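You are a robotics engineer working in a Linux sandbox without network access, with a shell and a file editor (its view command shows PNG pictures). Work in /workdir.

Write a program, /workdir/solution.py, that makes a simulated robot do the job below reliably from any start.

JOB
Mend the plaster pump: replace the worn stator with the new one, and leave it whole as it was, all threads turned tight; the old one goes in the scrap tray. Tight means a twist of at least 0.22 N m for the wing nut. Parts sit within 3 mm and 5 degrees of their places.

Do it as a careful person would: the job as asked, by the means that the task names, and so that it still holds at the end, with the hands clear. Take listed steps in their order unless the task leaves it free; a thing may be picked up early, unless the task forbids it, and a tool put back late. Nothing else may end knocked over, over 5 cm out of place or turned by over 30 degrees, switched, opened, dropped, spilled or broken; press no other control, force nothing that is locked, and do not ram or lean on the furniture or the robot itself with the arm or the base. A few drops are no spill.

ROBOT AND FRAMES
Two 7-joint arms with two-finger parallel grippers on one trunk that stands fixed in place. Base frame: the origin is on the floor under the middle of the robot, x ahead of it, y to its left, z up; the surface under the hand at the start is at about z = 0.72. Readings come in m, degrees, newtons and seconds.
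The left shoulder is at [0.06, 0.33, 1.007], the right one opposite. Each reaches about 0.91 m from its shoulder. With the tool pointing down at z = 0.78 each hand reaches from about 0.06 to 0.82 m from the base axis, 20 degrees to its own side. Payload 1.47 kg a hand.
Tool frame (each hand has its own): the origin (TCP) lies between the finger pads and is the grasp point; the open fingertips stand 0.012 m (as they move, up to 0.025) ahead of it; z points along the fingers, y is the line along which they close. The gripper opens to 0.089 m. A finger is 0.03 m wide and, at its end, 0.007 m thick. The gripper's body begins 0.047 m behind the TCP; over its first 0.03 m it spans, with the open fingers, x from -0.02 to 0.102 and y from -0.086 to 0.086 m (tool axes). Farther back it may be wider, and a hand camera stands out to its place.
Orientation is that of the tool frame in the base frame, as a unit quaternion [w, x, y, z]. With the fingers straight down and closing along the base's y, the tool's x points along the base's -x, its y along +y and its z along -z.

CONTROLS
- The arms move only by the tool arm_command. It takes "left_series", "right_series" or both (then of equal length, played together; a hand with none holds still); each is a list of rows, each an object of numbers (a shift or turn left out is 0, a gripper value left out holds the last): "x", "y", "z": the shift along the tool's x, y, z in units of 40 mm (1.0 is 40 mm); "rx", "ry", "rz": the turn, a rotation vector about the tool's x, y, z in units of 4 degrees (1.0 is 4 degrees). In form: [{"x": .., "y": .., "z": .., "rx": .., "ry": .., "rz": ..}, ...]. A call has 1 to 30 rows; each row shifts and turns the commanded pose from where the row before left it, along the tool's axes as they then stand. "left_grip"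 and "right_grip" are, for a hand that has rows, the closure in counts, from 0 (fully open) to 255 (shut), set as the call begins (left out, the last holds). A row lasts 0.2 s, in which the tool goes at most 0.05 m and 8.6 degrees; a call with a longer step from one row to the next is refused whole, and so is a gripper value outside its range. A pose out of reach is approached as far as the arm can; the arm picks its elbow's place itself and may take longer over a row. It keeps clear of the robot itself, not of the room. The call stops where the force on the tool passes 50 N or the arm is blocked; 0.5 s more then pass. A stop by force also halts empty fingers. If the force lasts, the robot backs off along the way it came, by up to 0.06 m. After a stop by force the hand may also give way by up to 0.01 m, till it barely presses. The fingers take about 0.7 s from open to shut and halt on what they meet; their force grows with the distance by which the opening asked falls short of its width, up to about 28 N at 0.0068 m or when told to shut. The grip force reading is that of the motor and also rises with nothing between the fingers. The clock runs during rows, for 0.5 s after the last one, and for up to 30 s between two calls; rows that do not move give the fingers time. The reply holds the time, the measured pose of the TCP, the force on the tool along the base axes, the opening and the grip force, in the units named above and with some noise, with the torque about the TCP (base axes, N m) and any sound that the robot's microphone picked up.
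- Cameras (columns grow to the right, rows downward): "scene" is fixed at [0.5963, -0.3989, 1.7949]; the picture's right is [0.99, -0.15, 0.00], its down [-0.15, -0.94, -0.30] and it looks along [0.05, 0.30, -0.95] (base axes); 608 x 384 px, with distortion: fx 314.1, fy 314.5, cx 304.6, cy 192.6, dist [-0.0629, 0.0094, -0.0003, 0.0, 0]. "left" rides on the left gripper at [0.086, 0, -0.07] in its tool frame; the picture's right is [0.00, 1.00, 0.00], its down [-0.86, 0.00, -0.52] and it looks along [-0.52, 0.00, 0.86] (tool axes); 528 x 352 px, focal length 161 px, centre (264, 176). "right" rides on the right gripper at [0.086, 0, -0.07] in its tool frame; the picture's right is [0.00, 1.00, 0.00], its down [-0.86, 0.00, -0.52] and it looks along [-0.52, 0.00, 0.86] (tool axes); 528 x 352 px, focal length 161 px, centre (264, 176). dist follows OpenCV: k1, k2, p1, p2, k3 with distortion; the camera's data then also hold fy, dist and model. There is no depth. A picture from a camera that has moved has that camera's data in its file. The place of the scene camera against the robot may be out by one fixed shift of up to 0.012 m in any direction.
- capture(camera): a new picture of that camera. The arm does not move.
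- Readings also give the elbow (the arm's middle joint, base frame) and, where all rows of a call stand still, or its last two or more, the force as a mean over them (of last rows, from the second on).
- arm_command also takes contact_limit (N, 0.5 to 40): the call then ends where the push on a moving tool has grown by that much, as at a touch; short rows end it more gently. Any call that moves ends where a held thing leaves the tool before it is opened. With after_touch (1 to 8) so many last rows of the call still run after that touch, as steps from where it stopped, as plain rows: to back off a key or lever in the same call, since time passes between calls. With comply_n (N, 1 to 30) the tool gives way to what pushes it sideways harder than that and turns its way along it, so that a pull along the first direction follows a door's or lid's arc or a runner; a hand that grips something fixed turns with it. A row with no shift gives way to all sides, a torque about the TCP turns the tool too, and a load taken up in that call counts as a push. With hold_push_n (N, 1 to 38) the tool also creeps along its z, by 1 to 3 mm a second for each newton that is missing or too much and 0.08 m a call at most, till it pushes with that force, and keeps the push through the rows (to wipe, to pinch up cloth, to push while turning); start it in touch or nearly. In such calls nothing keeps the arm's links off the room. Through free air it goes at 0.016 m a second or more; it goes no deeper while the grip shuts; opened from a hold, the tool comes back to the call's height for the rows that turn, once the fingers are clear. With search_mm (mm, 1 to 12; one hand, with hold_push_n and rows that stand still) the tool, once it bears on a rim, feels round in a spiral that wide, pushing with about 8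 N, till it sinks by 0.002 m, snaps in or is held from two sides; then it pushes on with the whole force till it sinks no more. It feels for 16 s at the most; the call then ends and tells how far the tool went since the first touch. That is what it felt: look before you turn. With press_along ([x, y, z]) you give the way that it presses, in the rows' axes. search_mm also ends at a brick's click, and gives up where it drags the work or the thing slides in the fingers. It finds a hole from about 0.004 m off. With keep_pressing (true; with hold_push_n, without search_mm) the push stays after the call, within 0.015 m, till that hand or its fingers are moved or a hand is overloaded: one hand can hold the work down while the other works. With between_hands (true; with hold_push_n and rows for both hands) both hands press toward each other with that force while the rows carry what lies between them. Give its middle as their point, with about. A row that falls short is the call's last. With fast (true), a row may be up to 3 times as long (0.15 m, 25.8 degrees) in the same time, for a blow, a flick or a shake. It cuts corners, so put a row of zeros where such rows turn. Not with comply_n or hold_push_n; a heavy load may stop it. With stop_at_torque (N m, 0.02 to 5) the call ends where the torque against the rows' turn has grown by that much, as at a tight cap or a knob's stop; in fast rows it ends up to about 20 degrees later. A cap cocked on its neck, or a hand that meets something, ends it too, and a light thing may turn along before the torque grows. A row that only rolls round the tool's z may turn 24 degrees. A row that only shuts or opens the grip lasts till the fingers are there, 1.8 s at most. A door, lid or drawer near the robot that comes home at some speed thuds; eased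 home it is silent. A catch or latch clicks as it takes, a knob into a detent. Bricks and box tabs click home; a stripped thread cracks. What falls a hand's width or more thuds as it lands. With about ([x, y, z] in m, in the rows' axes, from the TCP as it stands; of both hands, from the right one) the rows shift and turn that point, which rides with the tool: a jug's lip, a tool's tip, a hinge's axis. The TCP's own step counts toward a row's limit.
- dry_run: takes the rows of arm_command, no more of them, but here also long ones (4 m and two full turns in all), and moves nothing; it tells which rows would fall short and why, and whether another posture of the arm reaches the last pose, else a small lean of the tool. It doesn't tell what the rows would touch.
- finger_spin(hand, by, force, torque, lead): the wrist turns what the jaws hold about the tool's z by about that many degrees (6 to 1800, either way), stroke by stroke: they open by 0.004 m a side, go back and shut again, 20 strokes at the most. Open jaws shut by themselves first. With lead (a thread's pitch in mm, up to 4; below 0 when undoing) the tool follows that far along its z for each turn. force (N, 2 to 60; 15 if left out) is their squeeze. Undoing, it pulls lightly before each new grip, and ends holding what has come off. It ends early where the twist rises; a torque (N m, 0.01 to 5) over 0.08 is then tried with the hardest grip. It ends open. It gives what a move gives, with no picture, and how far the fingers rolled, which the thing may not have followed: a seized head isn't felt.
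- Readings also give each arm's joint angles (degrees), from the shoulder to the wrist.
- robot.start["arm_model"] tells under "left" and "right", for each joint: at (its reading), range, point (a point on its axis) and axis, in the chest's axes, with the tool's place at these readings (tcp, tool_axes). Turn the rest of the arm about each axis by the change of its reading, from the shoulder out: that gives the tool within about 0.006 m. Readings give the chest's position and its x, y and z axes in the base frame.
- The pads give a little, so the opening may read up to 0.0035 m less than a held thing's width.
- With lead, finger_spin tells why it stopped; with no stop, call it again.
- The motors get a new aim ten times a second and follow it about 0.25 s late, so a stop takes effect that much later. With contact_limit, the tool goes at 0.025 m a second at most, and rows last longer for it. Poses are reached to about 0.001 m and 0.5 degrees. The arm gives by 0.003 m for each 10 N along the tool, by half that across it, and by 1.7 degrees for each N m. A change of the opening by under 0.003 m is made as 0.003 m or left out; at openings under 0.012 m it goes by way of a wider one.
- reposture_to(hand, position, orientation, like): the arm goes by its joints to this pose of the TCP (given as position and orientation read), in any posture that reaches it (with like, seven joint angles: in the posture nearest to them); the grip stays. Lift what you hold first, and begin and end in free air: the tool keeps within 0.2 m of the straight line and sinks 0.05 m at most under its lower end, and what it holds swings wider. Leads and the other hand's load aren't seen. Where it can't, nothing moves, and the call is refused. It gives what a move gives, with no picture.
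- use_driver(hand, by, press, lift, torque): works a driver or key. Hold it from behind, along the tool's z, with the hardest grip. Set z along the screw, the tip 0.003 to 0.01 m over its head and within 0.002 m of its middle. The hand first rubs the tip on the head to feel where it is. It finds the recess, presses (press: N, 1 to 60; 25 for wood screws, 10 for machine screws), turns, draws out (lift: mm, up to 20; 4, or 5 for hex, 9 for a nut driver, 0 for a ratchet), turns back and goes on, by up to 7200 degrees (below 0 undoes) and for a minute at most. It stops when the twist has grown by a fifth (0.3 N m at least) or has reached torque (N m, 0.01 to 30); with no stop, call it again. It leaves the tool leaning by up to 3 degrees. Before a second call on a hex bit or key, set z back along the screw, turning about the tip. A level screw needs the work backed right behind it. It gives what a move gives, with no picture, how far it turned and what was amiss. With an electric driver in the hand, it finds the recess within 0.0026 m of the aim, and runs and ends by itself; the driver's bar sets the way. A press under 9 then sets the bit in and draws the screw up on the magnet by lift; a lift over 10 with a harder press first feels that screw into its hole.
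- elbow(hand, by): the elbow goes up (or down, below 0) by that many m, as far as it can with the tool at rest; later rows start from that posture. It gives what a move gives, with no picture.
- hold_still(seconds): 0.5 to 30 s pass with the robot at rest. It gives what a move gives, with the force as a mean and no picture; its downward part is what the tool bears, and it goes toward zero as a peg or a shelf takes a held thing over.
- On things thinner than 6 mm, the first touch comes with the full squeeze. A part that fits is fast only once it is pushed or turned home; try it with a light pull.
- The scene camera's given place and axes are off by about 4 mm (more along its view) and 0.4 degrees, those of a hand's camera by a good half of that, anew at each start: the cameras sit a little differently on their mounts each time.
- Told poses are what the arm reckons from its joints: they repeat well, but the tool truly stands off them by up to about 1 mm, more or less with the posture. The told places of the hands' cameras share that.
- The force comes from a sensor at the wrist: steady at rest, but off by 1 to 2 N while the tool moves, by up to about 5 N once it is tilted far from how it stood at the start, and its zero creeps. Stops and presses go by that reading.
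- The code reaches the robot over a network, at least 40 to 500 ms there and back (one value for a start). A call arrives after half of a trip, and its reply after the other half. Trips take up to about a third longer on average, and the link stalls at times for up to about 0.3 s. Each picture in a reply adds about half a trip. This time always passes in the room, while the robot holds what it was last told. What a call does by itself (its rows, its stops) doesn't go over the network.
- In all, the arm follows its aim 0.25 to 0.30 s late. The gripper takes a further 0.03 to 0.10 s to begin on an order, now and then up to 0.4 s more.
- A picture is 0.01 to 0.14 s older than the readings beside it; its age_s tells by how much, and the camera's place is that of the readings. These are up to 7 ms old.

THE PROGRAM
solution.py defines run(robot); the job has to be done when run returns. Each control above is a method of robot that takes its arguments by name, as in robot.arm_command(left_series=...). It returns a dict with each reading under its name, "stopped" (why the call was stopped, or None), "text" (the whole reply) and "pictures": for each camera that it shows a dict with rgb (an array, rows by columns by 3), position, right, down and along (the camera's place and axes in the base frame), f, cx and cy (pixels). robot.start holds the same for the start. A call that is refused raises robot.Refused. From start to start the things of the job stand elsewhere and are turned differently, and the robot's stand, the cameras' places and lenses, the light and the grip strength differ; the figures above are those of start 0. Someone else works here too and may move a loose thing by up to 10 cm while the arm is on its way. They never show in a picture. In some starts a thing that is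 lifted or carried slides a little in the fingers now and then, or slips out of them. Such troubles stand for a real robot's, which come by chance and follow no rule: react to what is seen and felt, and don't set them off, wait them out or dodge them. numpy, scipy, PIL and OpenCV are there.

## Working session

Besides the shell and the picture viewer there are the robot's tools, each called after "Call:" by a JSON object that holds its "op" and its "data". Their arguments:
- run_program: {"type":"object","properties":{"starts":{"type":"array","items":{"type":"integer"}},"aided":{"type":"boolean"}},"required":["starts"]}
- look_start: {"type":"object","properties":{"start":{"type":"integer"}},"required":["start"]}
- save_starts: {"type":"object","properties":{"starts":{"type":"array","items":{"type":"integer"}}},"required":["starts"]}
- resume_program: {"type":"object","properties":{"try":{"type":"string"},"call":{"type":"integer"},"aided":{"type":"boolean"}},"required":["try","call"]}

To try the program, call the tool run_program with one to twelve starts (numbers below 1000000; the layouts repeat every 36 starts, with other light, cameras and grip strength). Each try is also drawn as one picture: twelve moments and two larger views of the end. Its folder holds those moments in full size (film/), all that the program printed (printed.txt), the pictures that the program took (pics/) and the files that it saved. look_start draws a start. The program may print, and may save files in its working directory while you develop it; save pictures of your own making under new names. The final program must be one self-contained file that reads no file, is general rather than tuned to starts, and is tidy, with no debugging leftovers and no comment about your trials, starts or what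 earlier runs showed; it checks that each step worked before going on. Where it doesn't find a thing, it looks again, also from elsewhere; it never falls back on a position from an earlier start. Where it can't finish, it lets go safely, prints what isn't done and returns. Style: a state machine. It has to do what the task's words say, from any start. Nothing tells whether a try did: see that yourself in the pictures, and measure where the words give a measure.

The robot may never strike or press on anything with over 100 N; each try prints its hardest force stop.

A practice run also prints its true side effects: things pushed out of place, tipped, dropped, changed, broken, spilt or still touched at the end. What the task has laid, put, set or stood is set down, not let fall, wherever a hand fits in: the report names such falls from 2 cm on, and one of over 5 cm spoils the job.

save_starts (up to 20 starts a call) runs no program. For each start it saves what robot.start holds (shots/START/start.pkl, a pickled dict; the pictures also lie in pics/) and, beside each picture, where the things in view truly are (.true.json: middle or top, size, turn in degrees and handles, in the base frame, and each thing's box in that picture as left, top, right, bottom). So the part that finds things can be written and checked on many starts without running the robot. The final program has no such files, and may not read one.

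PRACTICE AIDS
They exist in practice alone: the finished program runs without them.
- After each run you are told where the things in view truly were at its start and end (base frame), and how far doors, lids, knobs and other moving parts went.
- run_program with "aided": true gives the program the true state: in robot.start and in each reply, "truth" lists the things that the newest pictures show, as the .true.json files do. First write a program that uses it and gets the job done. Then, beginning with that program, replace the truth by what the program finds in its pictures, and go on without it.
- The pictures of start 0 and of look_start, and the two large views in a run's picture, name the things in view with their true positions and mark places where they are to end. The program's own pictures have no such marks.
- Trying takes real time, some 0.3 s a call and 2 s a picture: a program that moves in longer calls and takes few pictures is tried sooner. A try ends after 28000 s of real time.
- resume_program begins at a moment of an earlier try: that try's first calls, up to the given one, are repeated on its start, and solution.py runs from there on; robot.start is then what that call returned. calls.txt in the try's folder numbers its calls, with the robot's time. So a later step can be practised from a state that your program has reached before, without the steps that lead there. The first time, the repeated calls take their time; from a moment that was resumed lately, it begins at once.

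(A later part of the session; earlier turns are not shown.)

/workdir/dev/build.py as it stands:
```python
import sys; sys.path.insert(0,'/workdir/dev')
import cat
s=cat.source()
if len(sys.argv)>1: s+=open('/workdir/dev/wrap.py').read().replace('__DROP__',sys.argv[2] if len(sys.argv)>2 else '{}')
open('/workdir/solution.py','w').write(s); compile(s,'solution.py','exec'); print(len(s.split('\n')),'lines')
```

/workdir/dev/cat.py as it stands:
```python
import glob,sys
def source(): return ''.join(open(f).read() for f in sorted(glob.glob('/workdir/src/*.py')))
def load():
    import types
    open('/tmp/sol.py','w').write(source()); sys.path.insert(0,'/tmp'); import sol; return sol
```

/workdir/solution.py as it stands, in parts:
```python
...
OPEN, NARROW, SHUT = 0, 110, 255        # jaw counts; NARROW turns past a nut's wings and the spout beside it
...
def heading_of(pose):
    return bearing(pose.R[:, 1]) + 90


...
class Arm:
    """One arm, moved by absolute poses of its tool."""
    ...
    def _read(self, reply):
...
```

```bash
cd /workdir; cat src/d_find.py; python3 dev/build.py; awk 'length>120' solution.py | wc -l; python3 -m pyflakes solution.py 2>&1 | head
```

```text
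# ---------------------------------------------------------------- finding things

class Grid:
    """A square of level cells about a point, for laying pictures over each other."""

    def __init__(self, centre, reach, cell=0.004):
        self.cell = cell
        line = np.arange(-round(reach / cell), round(reach / cell) + 1) * cell
        self.xy = np.stack(np.meshgrid(centre[0] + line, centre[1] + line, indexing='ij'), -1)

    def layers(self, views, colour, z):
        """For each view, which cells at height z show this colour class, and which it sees at all."""
        points = np.dstack([self.xy, np.full(self.xy.shape[:2], z)])
        pixels = [view.project(points) for view in views]
        seen = np.array([view.sees(p) for view, p in zip(views, pixels)])
        return np.array([view.read(getattr(view, colour), p) for view, p in zip(views, pixels)]) & seen, seen

    def share(self, views, colour, z):
        shows, seen = self.layers(views, colour, z)
        return (shows.sum(0) / (seen.sum(0) + 0.2)).astype(np.float32)

    def mean(self, image, outline, hole=None, yaw=0.0):
        """The image's mean within an outline (less a hole) set down on each cell."""
        half = int(np.linalg.norm(outline, axis=1).max() / self.cell) + 1
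        kernel = np.zeros((2 * half + 1,) * 2, np.float32)
        for polygon, value in ((outline, 1), (hole, 0)):
            if polygon is not None:
                cells = polygon @ turn('z', yaw)[:2, :2].T / self.cell + half
                cv2.fillConvexPoly(kernel, np.rint(cells[:, ::-1]).astype(np.int32), value)
        return cv2.filter2D(image, -1, kernel / kernel.sum(), borderType=cv2.BORDER_CONSTANT)

    def peaks(self, score, count, floor, spacing):
        """Up to `count` (score, cell index) of the best places that lie apart."""
        score, found = score.copy(), []
        while len(found) < count and score.max() > floor:
            index = np.unravel_index(score.argmax(), score.shape)
            found.append((float(score[index]), index))
            score[np.linalg.norm(self.xy - self.xy[index], axis=-1) < spacing] = -np.inf
        return found

    def index(self, points):
        cells = np.rint((np.asarray(points)[..., :2] - self.xy[0, 0]) / self.cell).astype(int)
        cells = np.clip(cells, 0, len(self.xy) - 1)
        return cells[..., 0], cells[..., 1]


def pump_candidates(views):
    """Rough poses of the pump, likeliest first: a grey plate over a slate one, with bench all round."""
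    grid = Grid((0.6, 0.0), 0.75, 0.006)
    base, plate = rectangle(0.19, 0.11), rectangle(0.146, PLATE_WIDTH)
    low = grid.share(views, 'grey', BENCH + 0.008) + grid.share(views, 'slate', BENCH + 0.008)
    high = grid.share(views, 'grey', NUT_SEAT)
    bare = grid.layers(views, 'wood', BENCH)[0].any(0).astype(np.float32)
    yaws = np.arange(-90, 90, 7.5)
    scores = np.array([(grid.mean(low, base, yaw=yaw) + grid.mean(high, plate, yaw=yaw))
                       * grid.mean(bare, rectangle(0.25, 0.17), base, yaw) ** 2 for yaw in yaws])
    scores *= abs(grid.xy[..., 0] - 0.6) < 0.35
    return [Pose.upright(grid.xy[index], BENCH, yaws[scores[:, index[0], index[1]].argmax()])
            for _, index in grid.peaks(scores.max(0), 3, 0.4, 0.1)]


def fit_pump(views, guess, mount):
    """The pump's pose from hand pictures at several headings, or None; fits the camera's seat too."""
    poses = [Pose.upright(guess.p, BENCH, guess.yaw + change) for change in range(-24, 25, 3)]
    pose = sweep(PUMP, poses, views, 0.036, 0.004, blur=2.0)[0][1]
    pose, matched = refine(PUMP, pose, views, mount=mount, reaches=(7, 6, 5, 4, 3, 2.5, 2, 1.5, 1.5))
    return pose if matched > 0.7 else None


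def find_tray(views, near, reach):
    """The red tray's pose, or None; part of it may be out of sight."""
    grid = Grid(near, reach + 0.12)
    red, seen = grid.layers(views, 'red', BENCH + 0.025)
    votes = ((2.0 * red - seen).sum(0) / (seen.sum(0) + 0.2)).astype(np.float32)
    outline, yaws = rectangle(0.15, 0.16), np.arange(0, 180, 6)
    inside = np.array([grid.mean(votes, outline, yaw=yaw) for yaw in yaws])
    scores = inside - 0.7 * np.array([grid.mean(votes, outline * 1.3, outline, yaw) for yaw in yaws])
    scores[inside < 0.3] = 0
    for _, index in grid.peaks(scores.max(0), 1, 0.5, 0.1):
        rough = Pose.upright(grid.xy[index], BENCH, yaws[scores[:, index[0], index[1]].argmax()])
        return refine(TRAY, rough, views, reaches=(5, 4, 3, 2))[0]
    return None


def patches(colour, outline, heights, normal=None):
    """Points on a face (or, without a normal, on a round wall) that should show this colour."""
    points = np.array([(x, y, z) for x, y in outline for z in heights])
    normals = points * (1, 1, 0) if normal is None else np.tile(normal, (len(points), 1))
    return colour, points, normals / np.linalg.norm(normals, axis=1, keepdims=True)


def towering(prisms, level):
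    return [prism for prism in prisms if prism.top > level + 0.012]


def tilts(axis, *angles, period=360):
    """Ways to lie: each a turn from upright, and the yaw after which it looks the same again."""
    return [(turn(axis, angle), period) for angle in angles]


class Kind:
    """What a loose part looks like, the ways it rests on a level, and ways it may lean on other things."""

    SWEEP = 0.04, 0.004, 2.5        # reach, step and blur of the first, rough fit
    TRIES = 2                       # rough fits that are followed up
    SKYWARD = -0.2                  # faces turned lower than this do not show their colour

    def __init__(self, shape, colours, girth, paint, least, rests, leans=()):
        self.shape, self.colours, self.girth, self.paint, self.least = shape, colours, girth, paint, least
        self.rests, self.leans = list(rests), list(leans)

    def painted(self, pose, views, hiders):
        """The smallest share, over its colours, of the visible patches that show that colour."""
        shares = [1.0]
        for colour, points, normals in self.paint:
            hits = []
            for view in views:
                eye = pose.inverse()(view.camera.p)
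                sight = eye - points
                facing = (sight * normals).sum(1) / np.linalg.norm(sight, axis=1)
                keep = (facing > 0.35) & (normals @ pose.R[2] > self.SKYWARD) & view.sees(view.project(pose(points)))
                for prism in self.shape.prisms:
                    keep &= ~prism.blocks(points, eye)
                for prism in hiders:
                    keep &= ~prism.blocks(pose(points), view.camera.p)
                hits += list(view.read(getattr(view, colour), view.project(pose(points[keep]))))
            if len(hits) > 3:
                shares.append(np.mean(hits))
        return min(shares)

    def settle(self, poses, views, reach, hiders, freedoms=LEVEL, axes=np.eye(3), blur=1.5, trust=0.0):
        """The best (quality, pose) near these poses, or None if none is good enough."""
        step = min(0.0016 * blur, self.girth / 6)
        fits = []
        for _, pose in sweep(self.shape, poses, views, reach, step, hiders, blur, axes)[:3]:
            pose, matched = refine(self.shape, pose, views, freedoms, hiders, axes=axes,
                                   reaches=np.arange(2 * blur, 1.4, -0.5))
            score = sweep(self.shape, [pose], views, 0, step, hiders, blur=0.7)[0][0]
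            painted = max(trust, self.painted(pose, views, hiders)) if matched > 0.6 and score > self.least else 0
            if painted > 0.6:
                in_sight = sum(len(self.shape.edges(pose, view, hiders)[0]) for view in views)
                fits.append((matched ** 2 * score * painted * math.sqrt(in_sight), pose))
        return max(fits, key=lambda fit: fit[0], default=None)

    def confirm(self, views, expected, hiders=()):
        """The part's exact pose if it lies about as expected, else None; right on the spot, its edges will do."""
        poses = [expected.turned(expected(self.shape.middle), UP, yaw) for yaw in (0, -8, 8)]
        fits = self.settle(poses, views, 0.012, hiders), self.settle([expected], views, 0, hiders, trust=1.0)
        return max(filter(None, fits), key=lambda fit: fit[0], default=(0, None))[1]

    def held(self, view, tool, expected):
        """The part's pose between the fingers, where it can slide and swing but not much else."""
        axes = tool.R[:, [2, 0, 1]]
        poses = [expected.turned(tool.p, axes[:, 2], swing) for swing in range(-30, 31, 5)]
        fit = self.settle(poses, [view], 0.024, (), (0, 1, 2, 5), axes, 2.5)
        return fit and fit[1]

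    def spots(self, views, earlier, grid, level, hiders, odds=1.0):
        """(Evidence, place) where the part's colours show on a level, and did not in the earlier views."""
        def shows(views):
            views = [view.mask(towering(hiders, level), 1) for view in views]
            return sum(weight * grid.share(views, colour, height) for colour, weight in self.colours.items())

        height = level + min(self.shape.middle[2], 0.025)
        fresh = np.maximum(shows(views) - shows(earlier), 0) if earlier else shows(views)
        evidence = (0.4 * grid.mean(fresh, circle(self.girth)) + grid.mean(fresh, circle(2 * self.girth))
                    - 0.8 * grid.mean(fresh, circle(4.5 * self.girth), circle(3 * self.girth))) * odds
        return [(weight, at_height(grid.xy[index], level))
                for weight, index in grid.peaks(evidence, 6, 0.04, 2 * self.girth)]

    def grid(self, centre, reach):
        return Grid(centre, reach, min(0.004, self.girth / 4))

    def fits(self, views, spot, ways, hiders):
        """(Quality, pose) for each way of lying that fits the pictures at a spot and leaves other things room."""
        fits, (reach, step, blur) = [], self.SWEEP
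        for rotation, period in ways:
            poses = [Pose.upright(spot, spot[2], yaw) * self.shape.resting(rotation) for yaw in range(0, period, 12)]
            rough = []
            for _, pose in sweep(self.shape, poses, views, reach, step, hiders, blur):
                if len(rough) < self.TRIES and all(angle_between(pose, other) > 20 for other in rough):
                    rough.append(pose)
            fits += [self.settle([pose], views, 0, hiders, FREE, blur=blur) for pose in rough]
            poses = [pose.turned(pose(self.shape.middle), UP, yaw) for pose in rough for yaw in (-6, -3, 0, 3, 6)]
            fits.append(self.settle(poses, views, 3 * step, hiders, FREE, blur=min(blur, 1.5)))
        return [fit for fit in fits if fit and self.shape.lowest(fit[1]) > BENCH - 0.005
                and all(prism.sunk(fit[1](self.shape.corners)) < 0.004 for prism in hiders)]

    def bedded(self, pose, degrees):
        """The pose, put exactly into the nearest of the part's rests if that is within so many degrees."""
        up = max((pose.R @ up for up in self.ups(pose)), key=lambda up: up[2])
        if up[2] < math.cos(math.radians(degrees)):
            return pose
        level = self.shape.lowest(pose)
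        spot = at_height(pose(self.shape.middle), level if level > BENCH + 0.003 else BENCH)
        return Pose(spot) * self.shape.resting(levelling(up) @ pose.R)

    def ups(self, pose):
        """The part's directions that are up in its rests; it looks the same after half a turn about its z."""
        return [rotation[2] * (sign, sign, 1) for rotation, _ in self.rests for sign in (1, -1)]


class SteelKind(Kind):
    """A part whose upright faces mirror the bench."""

    SKYWARD = 0.5


class SmallKind(Kind):
    """A part too small and shiny to be told by patches of paint."""

    SWEEP = 0.018, 0.0015, 0.75
    TRIES = 5

    def painted(self, pose, views, hiders):
        """By how much its colours show more within its outline than round about."""
        prisms, contrasts = self.shape.placed(pose), []
        for view in views:
            shows = sum(weight * getattr(view, colour) for colour, weight in self.colours.items())
            view = view.mask(towering(hiders, pose.p[2]), 1)
            clear = [view.mask(prisms, margin).usable > 0 for margin in (0, 2, 8)]
            inside, around = (view.usable > 0) & ~clear[0], clear[1] & ~clear[2]
            if inside.sum() > 20 and around.sum() > 40:
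                contrasts.append(shows[inside].mean() - 1.5 * shows[around].mean())
        return 2 * sum(contrasts) / (len(contrasts) + 0.3)


class RoundKind(Kind):
    """A part that stands on either end and lies on any side."""

    def ups(self, pose):
        side = pose.R[2] * (1, 1, 0) + (1e-9, 0, 0)
        return [UP, -UP, side / np.linalg.norm(side)]


STATOR_WAYS = tilts('y', 0, period=1) + tilts('y', 90, period=180), tilts('y', 20, 40, 58, 74)
STATOR_ENDS = [patches('dull', circle(0.016, corners=8), [STATOR_H], UP),
               patches('dull', circle(0.016, corners=8), [0], -UP)]
STATOR_WALL = circle(STATOR_R, corners=12), (0.02, 0.05, 0.08)
NEW_STATOR = RoundKind(STATOR, {'orange': 1.0, 'black': 0.4}, 0.022, STATOR_ENDS + [patches('orange', *STATOR_WALL)],
                       0.5, *STATOR_WAYS)
WORN_STATOR = RoundKind(STATOR, {'dull': 1.0}, 0.022, STATOR_ENDS + [patches('drab', *STATOR_WALL)], 0.4, *STATOR_WAYS)
FLANGE_FACES = ([patches('grey', np.r_[rectangle(0.13, 0.045), rectangle(0.07, 0.045)], [z], normal)
                 for z, normal in ((PLATE_TOP, UP), (0.0045, -UP))]
                + [patches('grey', [(x, y) for x in np.linspace(-0.06, 0.06, 7)], [0.009], (0, y, 0))
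                   for y in (-PLATE_WIDTH / 2, PLATE_WIDTH / 2)])
OUTLET_FLANGE = SteelKind(FLANGE, {'grey': 1.0}, 0.028, FLANGE_FACES, 0.28,
                          tilts('x', 0, 180, period=180) + tilts('x', 111),
                          tilts('x', 20, 130) + tilts('y', 15, 35, 150))
WING_NUT = SmallKind(NUT, {'brass': 1.0, 'speck': 0.3}, 0.009, [], 0.15,
                     tilts('x', 0, 180, period=180) + tilts('x', 120)
                     + [(turn('x', 90) @ turn('z', roll), 360) for roll in (-15, 15)], tilts('x', 45))


1948 lines
0
python3.13: No module named pyflakes
```

Call:
{"op": "run_program", "data": {"starts": [204,205,206,207,208,209,210,211,212,213,214,215]}}

```text
start 204: the program ran to its end; ended at 842 s after 322 calls; force stops 0; side effects: none; picture: runs/032_start204/film.png
truly, at the start (base frame, m): new stator middle [0.539, 0.359, 0.77], turned 114.0 degrees; outlet flange middle [0.515, 0.465, 0.869], turned 0.0 degrees; wing nut middle [0.457, 0.465, 0.867], turned 0.0 degrees; wing nut middle [0.573, 0.465, 0.867], turned 0.0 degrees; worn stator middle [0.515, 0.465, 0.796], turned 0.0 degrees; worm scrap top [0.275, 0.469, 0.724], turned -3.0 degrees; scrap tray middle [0.275, 0.469, 0.737], turned -3.0 degrees; pump leaflet middle [0.574, 0.739, 0.853], turned 17.0 degrees
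truly, at the end (base frame, m): new stator middle [0.515, 0.465, 0.796], turned 99.0 degrees; outlet flange middle [0.516, 0.466, 0.869], turned 0.0 degrees; wing nut middle [0.457, 0.465, 0.867], turned 77.0 degrees; wing nut middle [0.573, 0.465, 0.867], turned 61.0 degrees; worn stator middle [0.287, 0.467, 0.774], turned 15.0 degrees; worm scrap top [0.275, 0.469, 0.724], turned -3.0 degrees
nut tightened to 0.40 N m
nut tightened to 0.49 N m
nut tightened to 0.39 N m
nut tightened to 0.51 N m
the pump is mended

start 205: the program ran to its end; ended at 780 s after 325 calls; force stops 0; side effects: none; picture: runs/032_start205/film.png
truly, at the start (base frame, m): new stator middle [0.785, -0.08, 0.77], turned -2.0 degrees; outlet flange middle [0.658, -0.141, 0.869], turned -45.0 degrees; wing nut middle [0.617, -0.1, 0.867], turned -45.0 degrees; wing nut middle [0.699, -0.182, 0.867], turned -45.0 degrees; worn stator middle [0.658, -0.141, 0.796], turned -45.0 degrees; worm scrap top [0.598, 0.067, 0.724], turned -57.0 degrees; scrap tray middle [0.598, 0.067, 0.737], turned -57.0 degrees
truly, at the end (base frame, m): new stator middle [0.658, -0.141, 0.796], turned -46.0 degrees; outlet flange middle [0.658, -0.141, 0.869], turned -46.0 degrees; wing nut middle [0.617, -0.1, 0.867], turned 84.0 degrees; wing nut middle [0.699, -0.182, 0.867], turned 54.0 degrees; worn stator middle [0.596, 0.069, 0.774], turned 0.0 degrees; worm scrap top [0.598, 0.067, 0.724], turned -57.0 degrees; caulking gun trigger middle [0.405, 0.615, 0.845], turned to -0.0 degrees (shut 0.0, open 24.0)
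truly, parts that move: caulking gun trigger turns from 0 (shut) to 24 (open) degrees: -0 at the start, -0 to -0 on the way, -0 at the end
nut tightened to 0.37 N m
nut tightened to 0.44 N m
nut tightened to 0.48 N m
nut tightened to 0.62 N m
the pump is mended

start 206: the program ran to its end; ended at 755 s after 320 calls; force stops 0; side effects: none; picture: runs/032_start206/film.png
truly, at the start (base frame, m): new stator middle [0.655, 0.031, 0.77], turned 135.0 degrees; outlet flange middle [0.615, 0.215, 0.869], turned 0.0 degrees; wing nut middle [0.557, 0.215, 0.867], turned 0.0 degrees; wing nut middle [0.673, 0.215, 0.867], turned 0.0 degrees; worn stator middle [0.615, 0.215, 0.796], turned 0.0 degrees; worm scrap top [0.392, 0.251, 0.724], turned -5.0 degrees; pump leaflet middle [0.661, 0.568, 0.853], turned -5.0 degrees
truly, at the end (base frame, m): new stator middle [0.616, 0.216, 0.796], turned 150.0 degrees; outlet flange middle [0.615, 0.215, 0.869], turned 0.0 degrees; wing nut middle [0.557, 0.215, 0.867], turned 47.0 degrees; wing nut middle [0.673, 0.215, 0.867], turned 33.0 degrees; worn stator middle [0.389, 0.256, 0.774], turned 0.0 degrees; worm scrap top [0.392, 0.251, 0.724], turned -5.0 degrees
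nut tightened to 0.38 N m
nut tightened to 0.42 N m
nut tightened to 0.41 N m
nut tightened to 0.55 N m
the pump is mended

start 207: the program ran to its end; ended at 1016 s after 380 calls; force stops 0; side effects: none; picture: runs/032_start207/film.png
truly, at the start (base frame, m): new stator middle [0.492, 0.459, 0.77], turned -74.0 degrees; outlet flange middle [0.565, 0.365, 0.869], turned 0.0 degrees; wing nut middle [0.507, 0.365, 0.867], turned 0.0 degrees; wing nut middle [0.623, 0.365, 0.867], turned 0.0 degrees; worn stator middle [0.565, 0.365, 0.796], turned 0.0 degrees; worm scrap top [0.351, 0.344, 0.724], turned -8.0 degrees; pump leaflet middle [0.556, 0.652, 0.853], turned -6.0 degrees; scrap tray middle [0.351, 0.344, 0.737], turned -8.0 degrees
truly, at the end (base frame, m): new stator middle [0.566, 0.365, 0.796], turned -119.0 degrees; outlet flange middle [0.566, 0.365, 0.869], turned 0.0 degrees; wing nut middle [0.507, 0.365, 0.867], turned -121.0 degrees; wing nut middle [0.623, 0.365, 0.867], turned -125.0 degrees; worn stator middle [0.351, 0.345, 0.774], turned -3.0 degrees; worm scrap top [0.351, 0.344, 0.724], turned -8.0 degrees
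unscrew_nut: the part slipped out of the fingers
stand_up: the arm does not get there
stand_up: the arm does not get there
unscrew_nut: the part slipped out of the fingers
nut tightened to 0.36 N m
nut tightened to 0.42 N m
nut tightened to 0.40 N m
nut tightened to 0.46 N m
the pump is mended

start 208: the program ran to its end; ended at 742 s after 319 calls; force stops 0; side effects: none; picture: runs/032_start208/film.png
truly, at the start (base frame, m): new stator middle [0.75, -0.298, 0.77], turned 27.0 degrees; outlet flange middle [0.658, -0.141, 0.869], turned -45.0 degrees; wing nut middle [0.617, -0.1, 0.867], turned -45.0 degrees; wing nut middle [0.699, -0.182, 0.867], turned -45.0 degrees; worn stator middle [0.658, -0.141, 0.796], turned -45.0 degrees; worm scrap top [0.497, -0.027, 0.724], turned -41.0 degrees; scrap tray middle [0.497, -0.027, 0.737], turned -41.0 degrees
truly, at the end (base frame, m): new stator middle [0.658, -0.141, 0.796], turned -3.0 degrees; outlet flange middle [0.658, -0.141, 0.869], turned -45.0 degrees; wing nut middle [0.617, -0.1, 0.867], turned 88.0 degrees; wing nut middle [0.699, -0.182, 0.867], turned 57.0 degrees; worn stator middle [0.496, -0.024, 0.774], turned 1.0 degrees; worm scrap top [0.497, -0.027, 0.724], turned -41.0 degrees; caulking gun trigger middle [0.405, 0.616, 0.845], turned to -0.0 degrees (shut 0.0, open 24.0)
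truly, parts that move: caulking gun trigger turns from 0 (shut) to 24 (open) degrees: -0 at the start, -0 to -0 on the way, -0 at the end
nut tightened to 0.36 N m
nut tightened to 0.42 N m
nut tightened to 0.40 N m
nut tightened to 0.47 N m
the pump is mended

start 209: the program ran to its end; ended at 802 s after 323 calls; force stops 0; side effects: none; picture: runs/032_start209/film.png
truly, at the start (base frame, m): new stator middle [0.59, -0.264, 0.77], turned 130.0 degrees; outlet flange middle [0.658, -0.141, 0.869], turned -45.0 degrees; wing nut middle [0.617, -0.1, 0.867], turned -45.0 degrees; wing nut middle [0.699, -0.182, 0.867], turned -45.0 degrees; worn stator middle [0.658, -0.141, 0.796], turned -45.0 degrees; worm scrap top [0.441, -0.071, 0.724], turned -40.0 degrees; scrap tray middle [0.441, -0.071, 0.737], turned -40.0 degrees
truly, at the end (base frame, m): new stator middle [0.658, -0.141, 0.796], turned 134.0 degrees; outlet flange middle [0.658, -0.141, 0.869], turned -45.0 degrees; wing nut middle [0.617, -0.1, 0.867], turned 80.0 degrees; wing nut middle [0.699, -0.182, 0.867], turned 61.0 degrees; worn stator middle [0.441, -0.068, 0.774], turned 0.0 degrees; worm scrap top [0.441, -0.071, 0.724], turned -40.0 degrees
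nut tightened to 0.35 N m
nut tightened to 0.47 N m
nut tightened to 0.40 N m
nut tightened to 0.50 N m
the pump is mended

start 210: the program ran to its end; ended at 754 s after 323 calls; force stops 0; side effects: none; picture: runs/032_start210/film.png
truly, at the start (base frame, m): new stator middle [0.713, -0.001, 0.77], turned 52.0 degrees; outlet flange middle [0.658, -0.141, 0.869], turned -45.0 degrees; wing nut middle [0.617, -0.1, 0.867], turned -45.0 degrees; wing nut middle [0.699, -0.182, 0.867], turned -45.0 degrees; worn stator middle [0.658, -0.141, 0.796], turned -45.0 degrees; worm scrap top [0.478, 0.001, 0.724], turned -50.0 degrees; scrap tray middle [0.478, 0.001, 0.737], turned -50.0 degrees
truly, at the end (base frame, m): new stator middle [0.658, -0.141, 0.796], turned -8.0 degrees; outlet flange middle [0.659, -0.141, 0.869], turned -45.0 degrees; wing nut middle [0.617, -0.1, 0.867], turned 79.0 degrees; wing nut middle [0.699, -0.182, 0.867], turned 65.0 degrees; worn stator middle [0.476, 0.004, 0.774], turned 21.0 degrees; worm scrap top [0.478, 0.001, 0.724], turned -50.0 degrees; caulking gun trigger middle [0.405, 0.616, 0.845], turned to -0.0 degrees (shut 0.0, open 24.0)
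truly, parts that move: caulking gun trigger turns from 0 (shut) to 24 (open) degrees: -0 at the start, -0 to -0 on the way, -0 at the end
nut tightened to 0.43 N m
nut tightened to 0.47 N m
nut tightened to 0.46 N m
nut tightened to 0.49 N m
the pump is mended

start 211: the program ran to its end; ended at 967 s after 349 calls; force stops 0; side effects: none; picture: runs/032_start211/film.png
truly, at the start (base frame, m): new stator middle [0.768, 0.107, 0.77], turned -67.0 degrees; outlet flange middle [0.615, 0.215, 0.869], turned 0.0 degrees; wing nut middle [0.557, 0.215, 0.867], turned 0.0 degrees; wing nut middle [0.673, 0.215, 0.867], turned 0.0 degrees; worn stator middle [0.615, 0.215, 0.796], turned 0.0 degrees; worm scrap top [0.408, 0.228, 0.724], turned 7.0 degrees; scrap tray middle [0.408, 0.228, 0.737], turned 7.0 degrees
truly, at the end (base frame, m): new stator middle [0.615, 0.216, 0.796], turned -66.0 degrees; outlet flange middle [0.616, 0.214, 0.869], turned 0.0 degrees; wing nut middle [0.557, 0.215, 0.867], turned 44.0 degrees; wing nut middle [0.673, 0.215, 0.867], turned 37.0 degrees; worn stator middle [0.406, 0.229, 0.774], turned 0.0 degrees; worm scrap top [0.408, 0.228, 0.724], turned 7.0 degrees
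start_nut: the part slipped out of the fingers
nut tightened to 0.34 N m
nut tightened to 0.43 N m
nut tightened to 0.41 N m
nut tightened to 0.49 N m
the pump is mended

start 212: the program ran to its end; ended at 792 s after 321 calls; force stops 0; side effects: none; picture: runs/032_start212/film.png
truly, at the start (base frame, m): new stator middle [0.652, 0.305, 0.77], turned 162.0 degrees; outlet flange middle [0.615, 0.415, 0.869], turned 0.0 degrees; wing nut middle [0.557, 0.415, 0.867], turned 0.0 degrees; wing nut middle [0.673, 0.415, 0.867], turned 0.0 degrees; worn stator middle [0.615, 0.415, 0.796], turned 0.0 degrees; worm scrap top [0.376, 0.454, 0.724], turned -2.0 degrees; scrap tray middle [0.376, 0.454, 0.737], turned -2.0 degrees
truly, at the end (base frame, m): new stator middle [0.616, 0.415, 0.796], turned 162.0 degrees; outlet flange middle [0.615, 0.415, 0.869], turned 0.0 degrees; wing nut middle [0.557, 0.415, 0.867], turned 68.0 degrees; wing nut middle [0.673, 0.415, 0.867], turned 57.0 degrees; worn stator middle [0.374, 0.453, 0.774], turned 0.0 degrees; worm scrap top [0.376, 0.454, 0.724], turned -2.0 degrees
nut tightened to 0.38 N m
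nut tightened to 0.49 N m
nut tightened to 0.36 N m
nut tightened to 0.52 N m
the pump is mended

start 213: the program ran to its end; ended at 903 s after 368 calls; force stops 0; side effects: none; picture: runs/032_start213/film.png
truly, at the start (base frame, m): new stator middle [0.547, -0.189, 0.77], turned -141.0 degrees; outlet flange middle [0.658, -0.141, 0.869], turned -45.0 degrees; wing nut middle [0.617, -0.1, 0.867], turned -45.0 degrees; wing nut middle [0.699, -0.182, 0.867], turned -45.0 degrees; worn stator middle [0.658, -0.141, 0.796], turned -45.0 degrees; worm scrap top [0.51, 0.029, 0.724], turned -38.0 degrees; scrap tray middle [0.51, 0.029, 0.737], turned -38.0 degrees
truly, at the end (base frame, m): new stator middle [0.658, -0.14, 0.796], turned -176.0 degrees; outlet flange middle [0.659, -0.141, 0.869], turned -45.0 degrees; wing nut middle [0.617, -0.1, 0.867], turned 75.0 degrees; wing nut middle [0.699, -0.182, 0.867], turned 70.0 degrees; worn stator middle [0.506, 0.032, 0.774], turned 20.0 degrees; worm scrap top [0.51, 0.029, 0.724], turned -38.0 degrees; caulking gun trigger middle [0.405, 0.616, 0.845], turned to -0.0 degrees (shut 0.0, open 24.0)
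truly, parts that move: caulking gun trigger turns from 0 (shut) to 24 (open) degrees: -0 at the start, -0 to -0 on the way, -0 at the end
unscrew_nut: the part slipped out of the fingers
nut tightened to 0.40 N m
nut tightened to 0.39 N m
nut tightened to 0.45 N m
nut tightened to 0.45 N m
the pump is mended

start 214: the program ran to its end; ended at 930 s after 362 calls; force stops 0; side effects: none; picture: runs/032_start214/film.png
truly, at the start (base frame, m): new stator middle [0.741, -0.07, 0.77], turned 133.0 degrees; outlet flange middle [0.658, -0.212, 0.869], turned -45.0 degrees; wing nut middle [0.617, -0.171, 0.867], turned -45.0 degrees; wing nut middle [0.699, -0.253, 0.867], turned -45.0 degrees; worn stator middle [0.658, -0.212, 0.796], turned -45.0 degrees; worm scrap top [0.436, -0.12, 0.724], turned -29.0 degrees; scrap tray middle [0.436, -0.12, 0.737], turned -29.0 degrees
truly, at the end (base frame, m): new stator middle [0.658, -0.211, 0.796], turned 88.0 degrees; outlet flange middle [0.658, -0.212, 0.869], turned -44.0 degrees; wing nut middle [0.617, -0.171, 0.867], turned 77.0 degrees; wing nut middle [0.699, -0.253, 0.867], turned 52.0 degrees; worn stator middle [0.432, -0.118, 0.774], turned 11.0 degrees; worm scrap top [0.436, -0.12, 0.724], turned -29.0 degrees; caulking gun trigger middle [0.405, 0.545, 0.845], turned to -0.0 degrees (shut 0.0, open 24.0); caulking gun middle [0.465, 0.521, 0.846], turned -45.0 degrees
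truly, parts that move: caulking gun trigger turns from 0 (shut) to 24 (open) degrees: -0 at the start, -0 to -0 on the way, -0 at the end
unscrew_nut: the part slipped out of the fingers
scrap_stator: the part slipped out of the fingers
nut tightened to 0.37 N m
nut tightened to 0.48 N m
nut tightened to 0.42 N m
nut tightened to 0.52 N m
the pump is mended

start 215: the program ran to its end; ended at 858 s after 325 calls; force stops 0; side effects: none; picture: runs/032_start215/film.png
truly, at the start (base frame, m): new stator middle [0.568, -0.217, 0.77], turned -153.0 degrees; outlet flange middle [0.658, -0.141, 0.869], turned -45.0 degrees; wing nut middle [0.617, -0.1, 0.867], turned -45.0 degrees; wing nut middle [0.699, -0.182, 0.867], turned -45.0 degrees; worn stator middle [0.658, -0.141, 0.796], turned -45.0 degrees; worm scrap top [0.429, -0.036, 0.724], turned -44.0 degrees; scrap tray middle [0.429, -0.036, 0.737], turned -44.0 degrees
truly, at the end (base frame, m): new stator middle [0.658, -0.141, 0.796], turned -151.0 degrees; outlet flange middle [0.658, -0.142, 0.869], turned -44.0 degrees; wing nut middle [0.617, -0.1, 0.867], turned 81.0 degrees; wing nut middle [0.699, -0.182, 0.867], turned 59.0 degrees; worn stator middle [0.428, -0.032, 0.774], turned 15.0 degrees; worm scrap top [0.429, -0.036, 0.724], turned -44.0 degrees; caulking gun trigger middle [0.405, 0.616, 0.845], turned to -0.0 degrees (shut 0.0, open 24.0)
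truly, parts that move: caulking gun trigger turns from 0 (shut) to 24 (open) degrees: -0 at the start, -0 to -0 on the way, -0 at the end
nut tightened to 0.38 N m
nut tightened to 0.46 N m
nut tightened to 0.39 N m
nut tightened to 0.55 N m
the pump is mended
```

View /workdir/runs/032_start207/film.png

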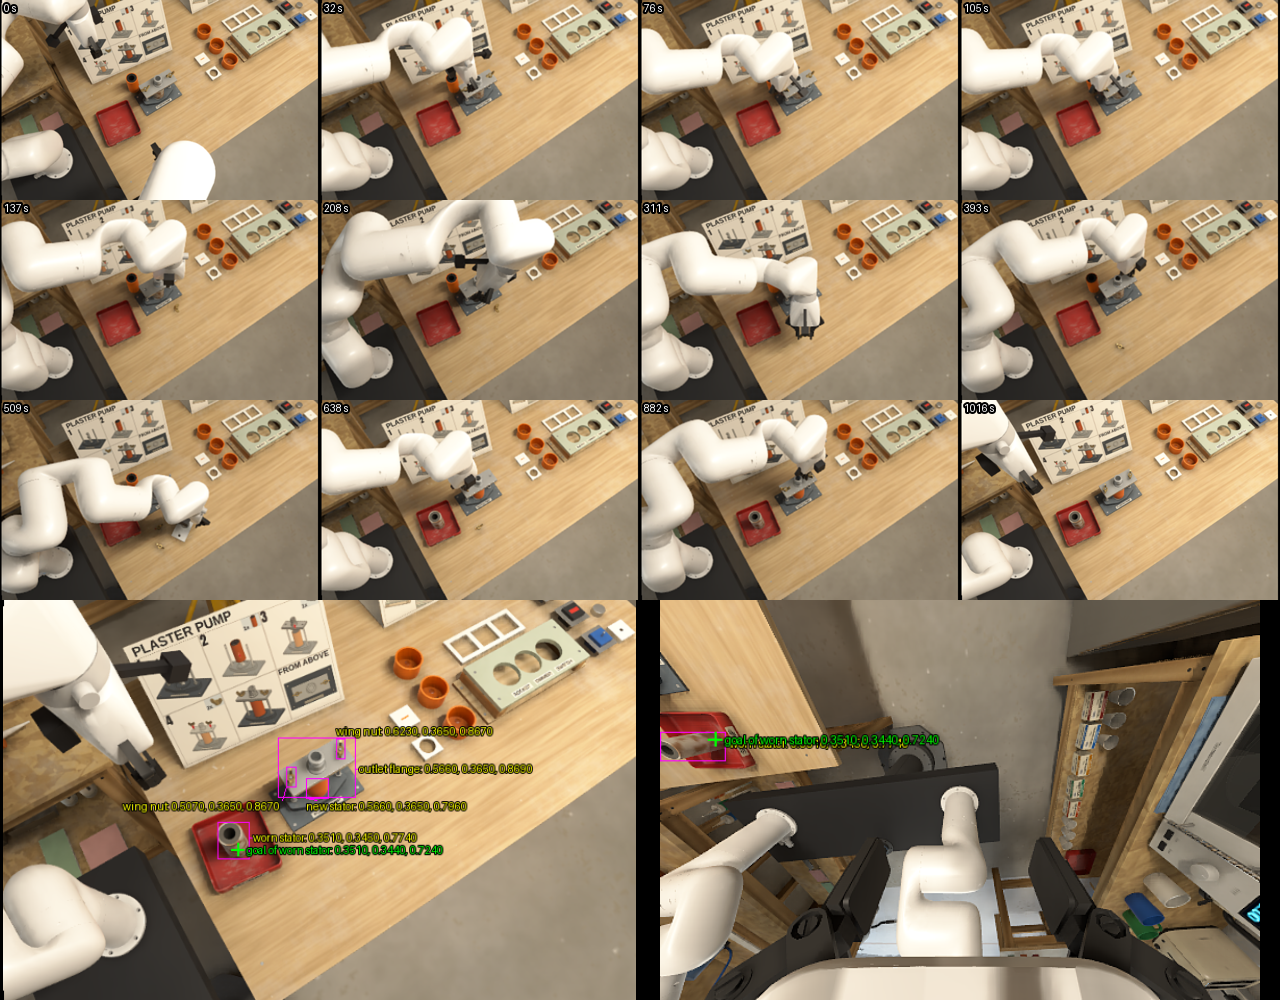

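```bash
cd /workdir; cp solution.py dev/solution_v37_clean.py; ls dev; grep -il "crack\|strip" -r runs/*/printed.txt runs/*/log.txt dev/*.py | head; tail -45 runs/032_start205/calls.txt | cut -c1-200
```

```text
__pycache__
build.py
cat.py
ev.py
fit_flange.py
lg.sh
lib.py
mont.py
pr.py
probe_tail.py
rect.py
rl.py
solution_v34_clean.py
solution_v37_clean.py
src_v2
src_v3
src_v31
src_v32
src_v33
src_v34
src_v35
src_v36
src_v37
sub.py
t_class.py
t_coarse.py
t_col.py
t_conf.py
t_dbg.py
t_dims.py
t_ev.py
t_fit.py
t_gr.py
t_held.py
t_insp.py
t_kin.py
t_lay.py
t_loop.py
t_map.py
t_margin.py
t_nut.py
t_nutfit.py
t_park.py
t_parts.py
t_plan.py
t_refit.py
t_reg.py
t_reg2.py
t_room.py
t_search.py
t_st.py
t_st2.py
t_tray.py
t_true.py
truth.py
wrap.py
281 703.0 s arm_command
282 704.4 s arm_command
283 705.5 s arm_command
284 707.0 s arm_command
285 708.1 s arm_command
286 709.4 s arm_command
287 710.8 s arm_command
288 713.1 s arm_command
289 714.0 s arm_command
290 715.0 s arm_command
291 716.0 s arm_command
292 719.1 s arm_command
293 721.2 s arm_command
294 722.7 s arm_command
295 723.8 s arm_command
296 725.1 s arm_command
297 726.6 s arm_command
298 729.0 s arm_command
299 729.9 s arm_command
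300 730.8 s arm_command
301 731.8 s arm_command
302 735.0 s arm_command
303 736.9 s arm_command
304 738.0 s arm_command
305 739.7 s arm_command
306 741.2 s arm_command
307 743.6 s arm_command
308 744.5 s arm_command
309 745.4 s arm_command
310 746.5 s arm_command
311 749.6 s arm_command
312 751.5 s arm_command
313 752.6 s arm_command
314 753.9 s arm_command
315 755.4 s arm_command
316 759.1 s arm_command
317 760.6 s arm_command
318 760.7 s capture
319 762.7 s arm_command
320 762.9 s capture
321 764.9 s arm_command
322 765.0 s capture
323 767.9 s arm_command
324 776.4 s arm_command
325 779.7 s reposture_to
```

```bash
cd /workdir; python3 dev/build.py >/dev/null; cat >> solution.py <<'E'


def run(robot):
    arm = Arm(robot, 'right')
    arm.grip = SHUT
    print('opening', arm.opening, 'twist', arm.twist)
    for k in range(40):
        rep = robot.arm_command(right_series=[dict(rz=0.25), {}, {}])
        arm._read(rep)
        print(k, 'heading %.1f twist %.2f opening %.4f' % (heading_of(arm.pose), arm.twist, arm.opening), [l for l in rep['text'].split('\n') if 'sound' in l or 'crack' in l])
        if abs(arm.twist) > 1.3 or 'crack' in rep['text']:
            break
E
```

```text
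(no output)
```

Call:
{"op": "resume_program", "data": {"try": "032_start205", "call": 313, "aided": true}}

```text
start 205: the program ran to its end; ended at 805 s after 40 calls; force stops 0; side effects: worm nut1 is still touched; picture: runs/033_start205/film.png
truly, at the start (base frame, m): new stator middle [0.785, -0.08, 0.77], turned -2.0 degrees; outlet flange middle [0.658, -0.141, 0.869], turned -45.0 degrees; wing nut middle [0.617, -0.1, 0.867], turned -45.0 degrees; wing nut middle [0.699, -0.182, 0.867], turned -45.0 degrees; worn stator middle [0.658, -0.141, 0.796], turned -45.0 degrees; worm scrap top [0.598, 0.067, 0.724], turned -57.0 degrees; scrap tray middle [0.598, 0.067, 0.737], turned -57.0 degrees
truly, at the end (base frame, m): new stator middle [0.658, -0.141, 0.796], turned -46.0 degrees; outlet flange middle [0.658, -0.141, 0.869], turned -46.0 degrees; wing nut middle [0.617, -0.1, 0.867], turned 84.0 degrees; wing nut middle [0.699, -0.182, 0.867], turned 31.0 degrees; worn stator middle [0.596, 0.069, 0.774], turned 0.0 degrees; worm scrap top [0.598, 0.067, 0.724], turned -57.0 degrees; switch rocker middle [0.887, -0.308, 0.727], turned -45.0 degrees; socket cover middle [0.824, -0.371, 0.727], turned -45.0 degrees; scrap tray middle [0.598, 0.067, 0.737], turned -57.0 degrees; pump leaflet middle [0.869, 0.111, 0.853], turned -43.0 degrees; wall box middle [0.894, -0.435, 0.743], turned -45.0 degrees; wall box middle [0.967, -0.363, 0.743], turned -45.0 degrees; wall box middle [1.039, -0.291, 0.743], turned -45.0 degrees; caulking gun trigger middle [0.405, 0.615, 0.845], turned to -0.0 degrees (shut 0.0, open 24.0)
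truly, parts that move: caulking gun trigger turns from 0 (shut) to 24 (open) degrees: -0 at the start, -0 to -0 on the way, -0 at the end
opening 0.0048 twist 0.61
0 heading 52.2 twist 0.64 opening 0.0053 []
1 heading 51.1 twist 0.72 opening 0.0053 []
2 heading 50.2 twist 0.72 opening 0.0056 []
3 heading 49.4 twist 0.70 opening 0.0056 []
4 heading 48.0 twist 0.74 opening 0.0059 []
5 heading 47.3 twist 0.75 opening 0.0059 []
6 heading 46.2 twist 0.77 opening 0.0059 []
7 heading 45.4 twist 0.77 opening 0.0059 []
8 heading 44.2 twist 0.80 opening 0.0064 []
9 heading 43.3 twist 0.81 opening 0.0067 []
10 heading 42.5 twist 0.81 opening 0.0067 []
11 heading 41.5 twist 0.80 opening 0.0067 []
12 heading 40.4 twist 0.85 opening 0.0073 []
13 heading 39.2 twist 0.83 opening 0.0076 []
14 heading 38.4 twist 0.85 opening 0.0076 []
15 heading 37.3 twist 0.85 opening 0.0076 []
16 heading 36.4 twist 0.87 opening 0.0081 []
17 heading 35.2 twist 0.85 opening 0.0084 []
18 heading 34.4 twist 0.86 opening 0.0084 []
19 heading 33.4 twist 0.85 opening 0.0087 []
20 heading 32.4 twist 0.87 opening 0.0087 []
21 heading 31.3 twist 0.87 opening 0.0092 []
22 heading 30.3 twist 0.88 opening 0.0092 []
23 heading 29.3 twist 0.87 opening 0.0095 []
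24 heading 28.2 twist 0.88 opening 0.0101 []
25 heading 27.5 twist 0.84 opening 0.0101 []
26 heading 26.5 twist 0.88 opening 0.0104 []
27 heading 25.5 twist 0.87 opening 0.0104 []
28 heading 24.4 twist 0.90 opening 0.0109 []
29 heading 23.4 twist 0.85 opening 0.0112 []
30 heading 22.4 twist 0.88 opening 0.0115 []
31 heading 21.4 twist 0.88 opening 0.0115 []
32 heading 20.4 twist 0.89 opening 0.0120 []
33 heading 19.5 twist 0.90 opening 0.0123 []
34 heading 18.5 twist 0.92 opening 0.0123 []
35 heading 17.5 twist 0.90 opening 0.0129 []
36 heading 16.4 twist 0.92 opening 0.0129 []
37 heading 15.6 twist 0.92 opening 0.0132 []
38 heading 14.6 twist 0.92 opening 0.0137 []
39 heading 13.7 twist 0.93 opening 0.0137 []
```

```bash
cd /workdir; python3 dev/build.py dev
```

```text
2026 lines
```

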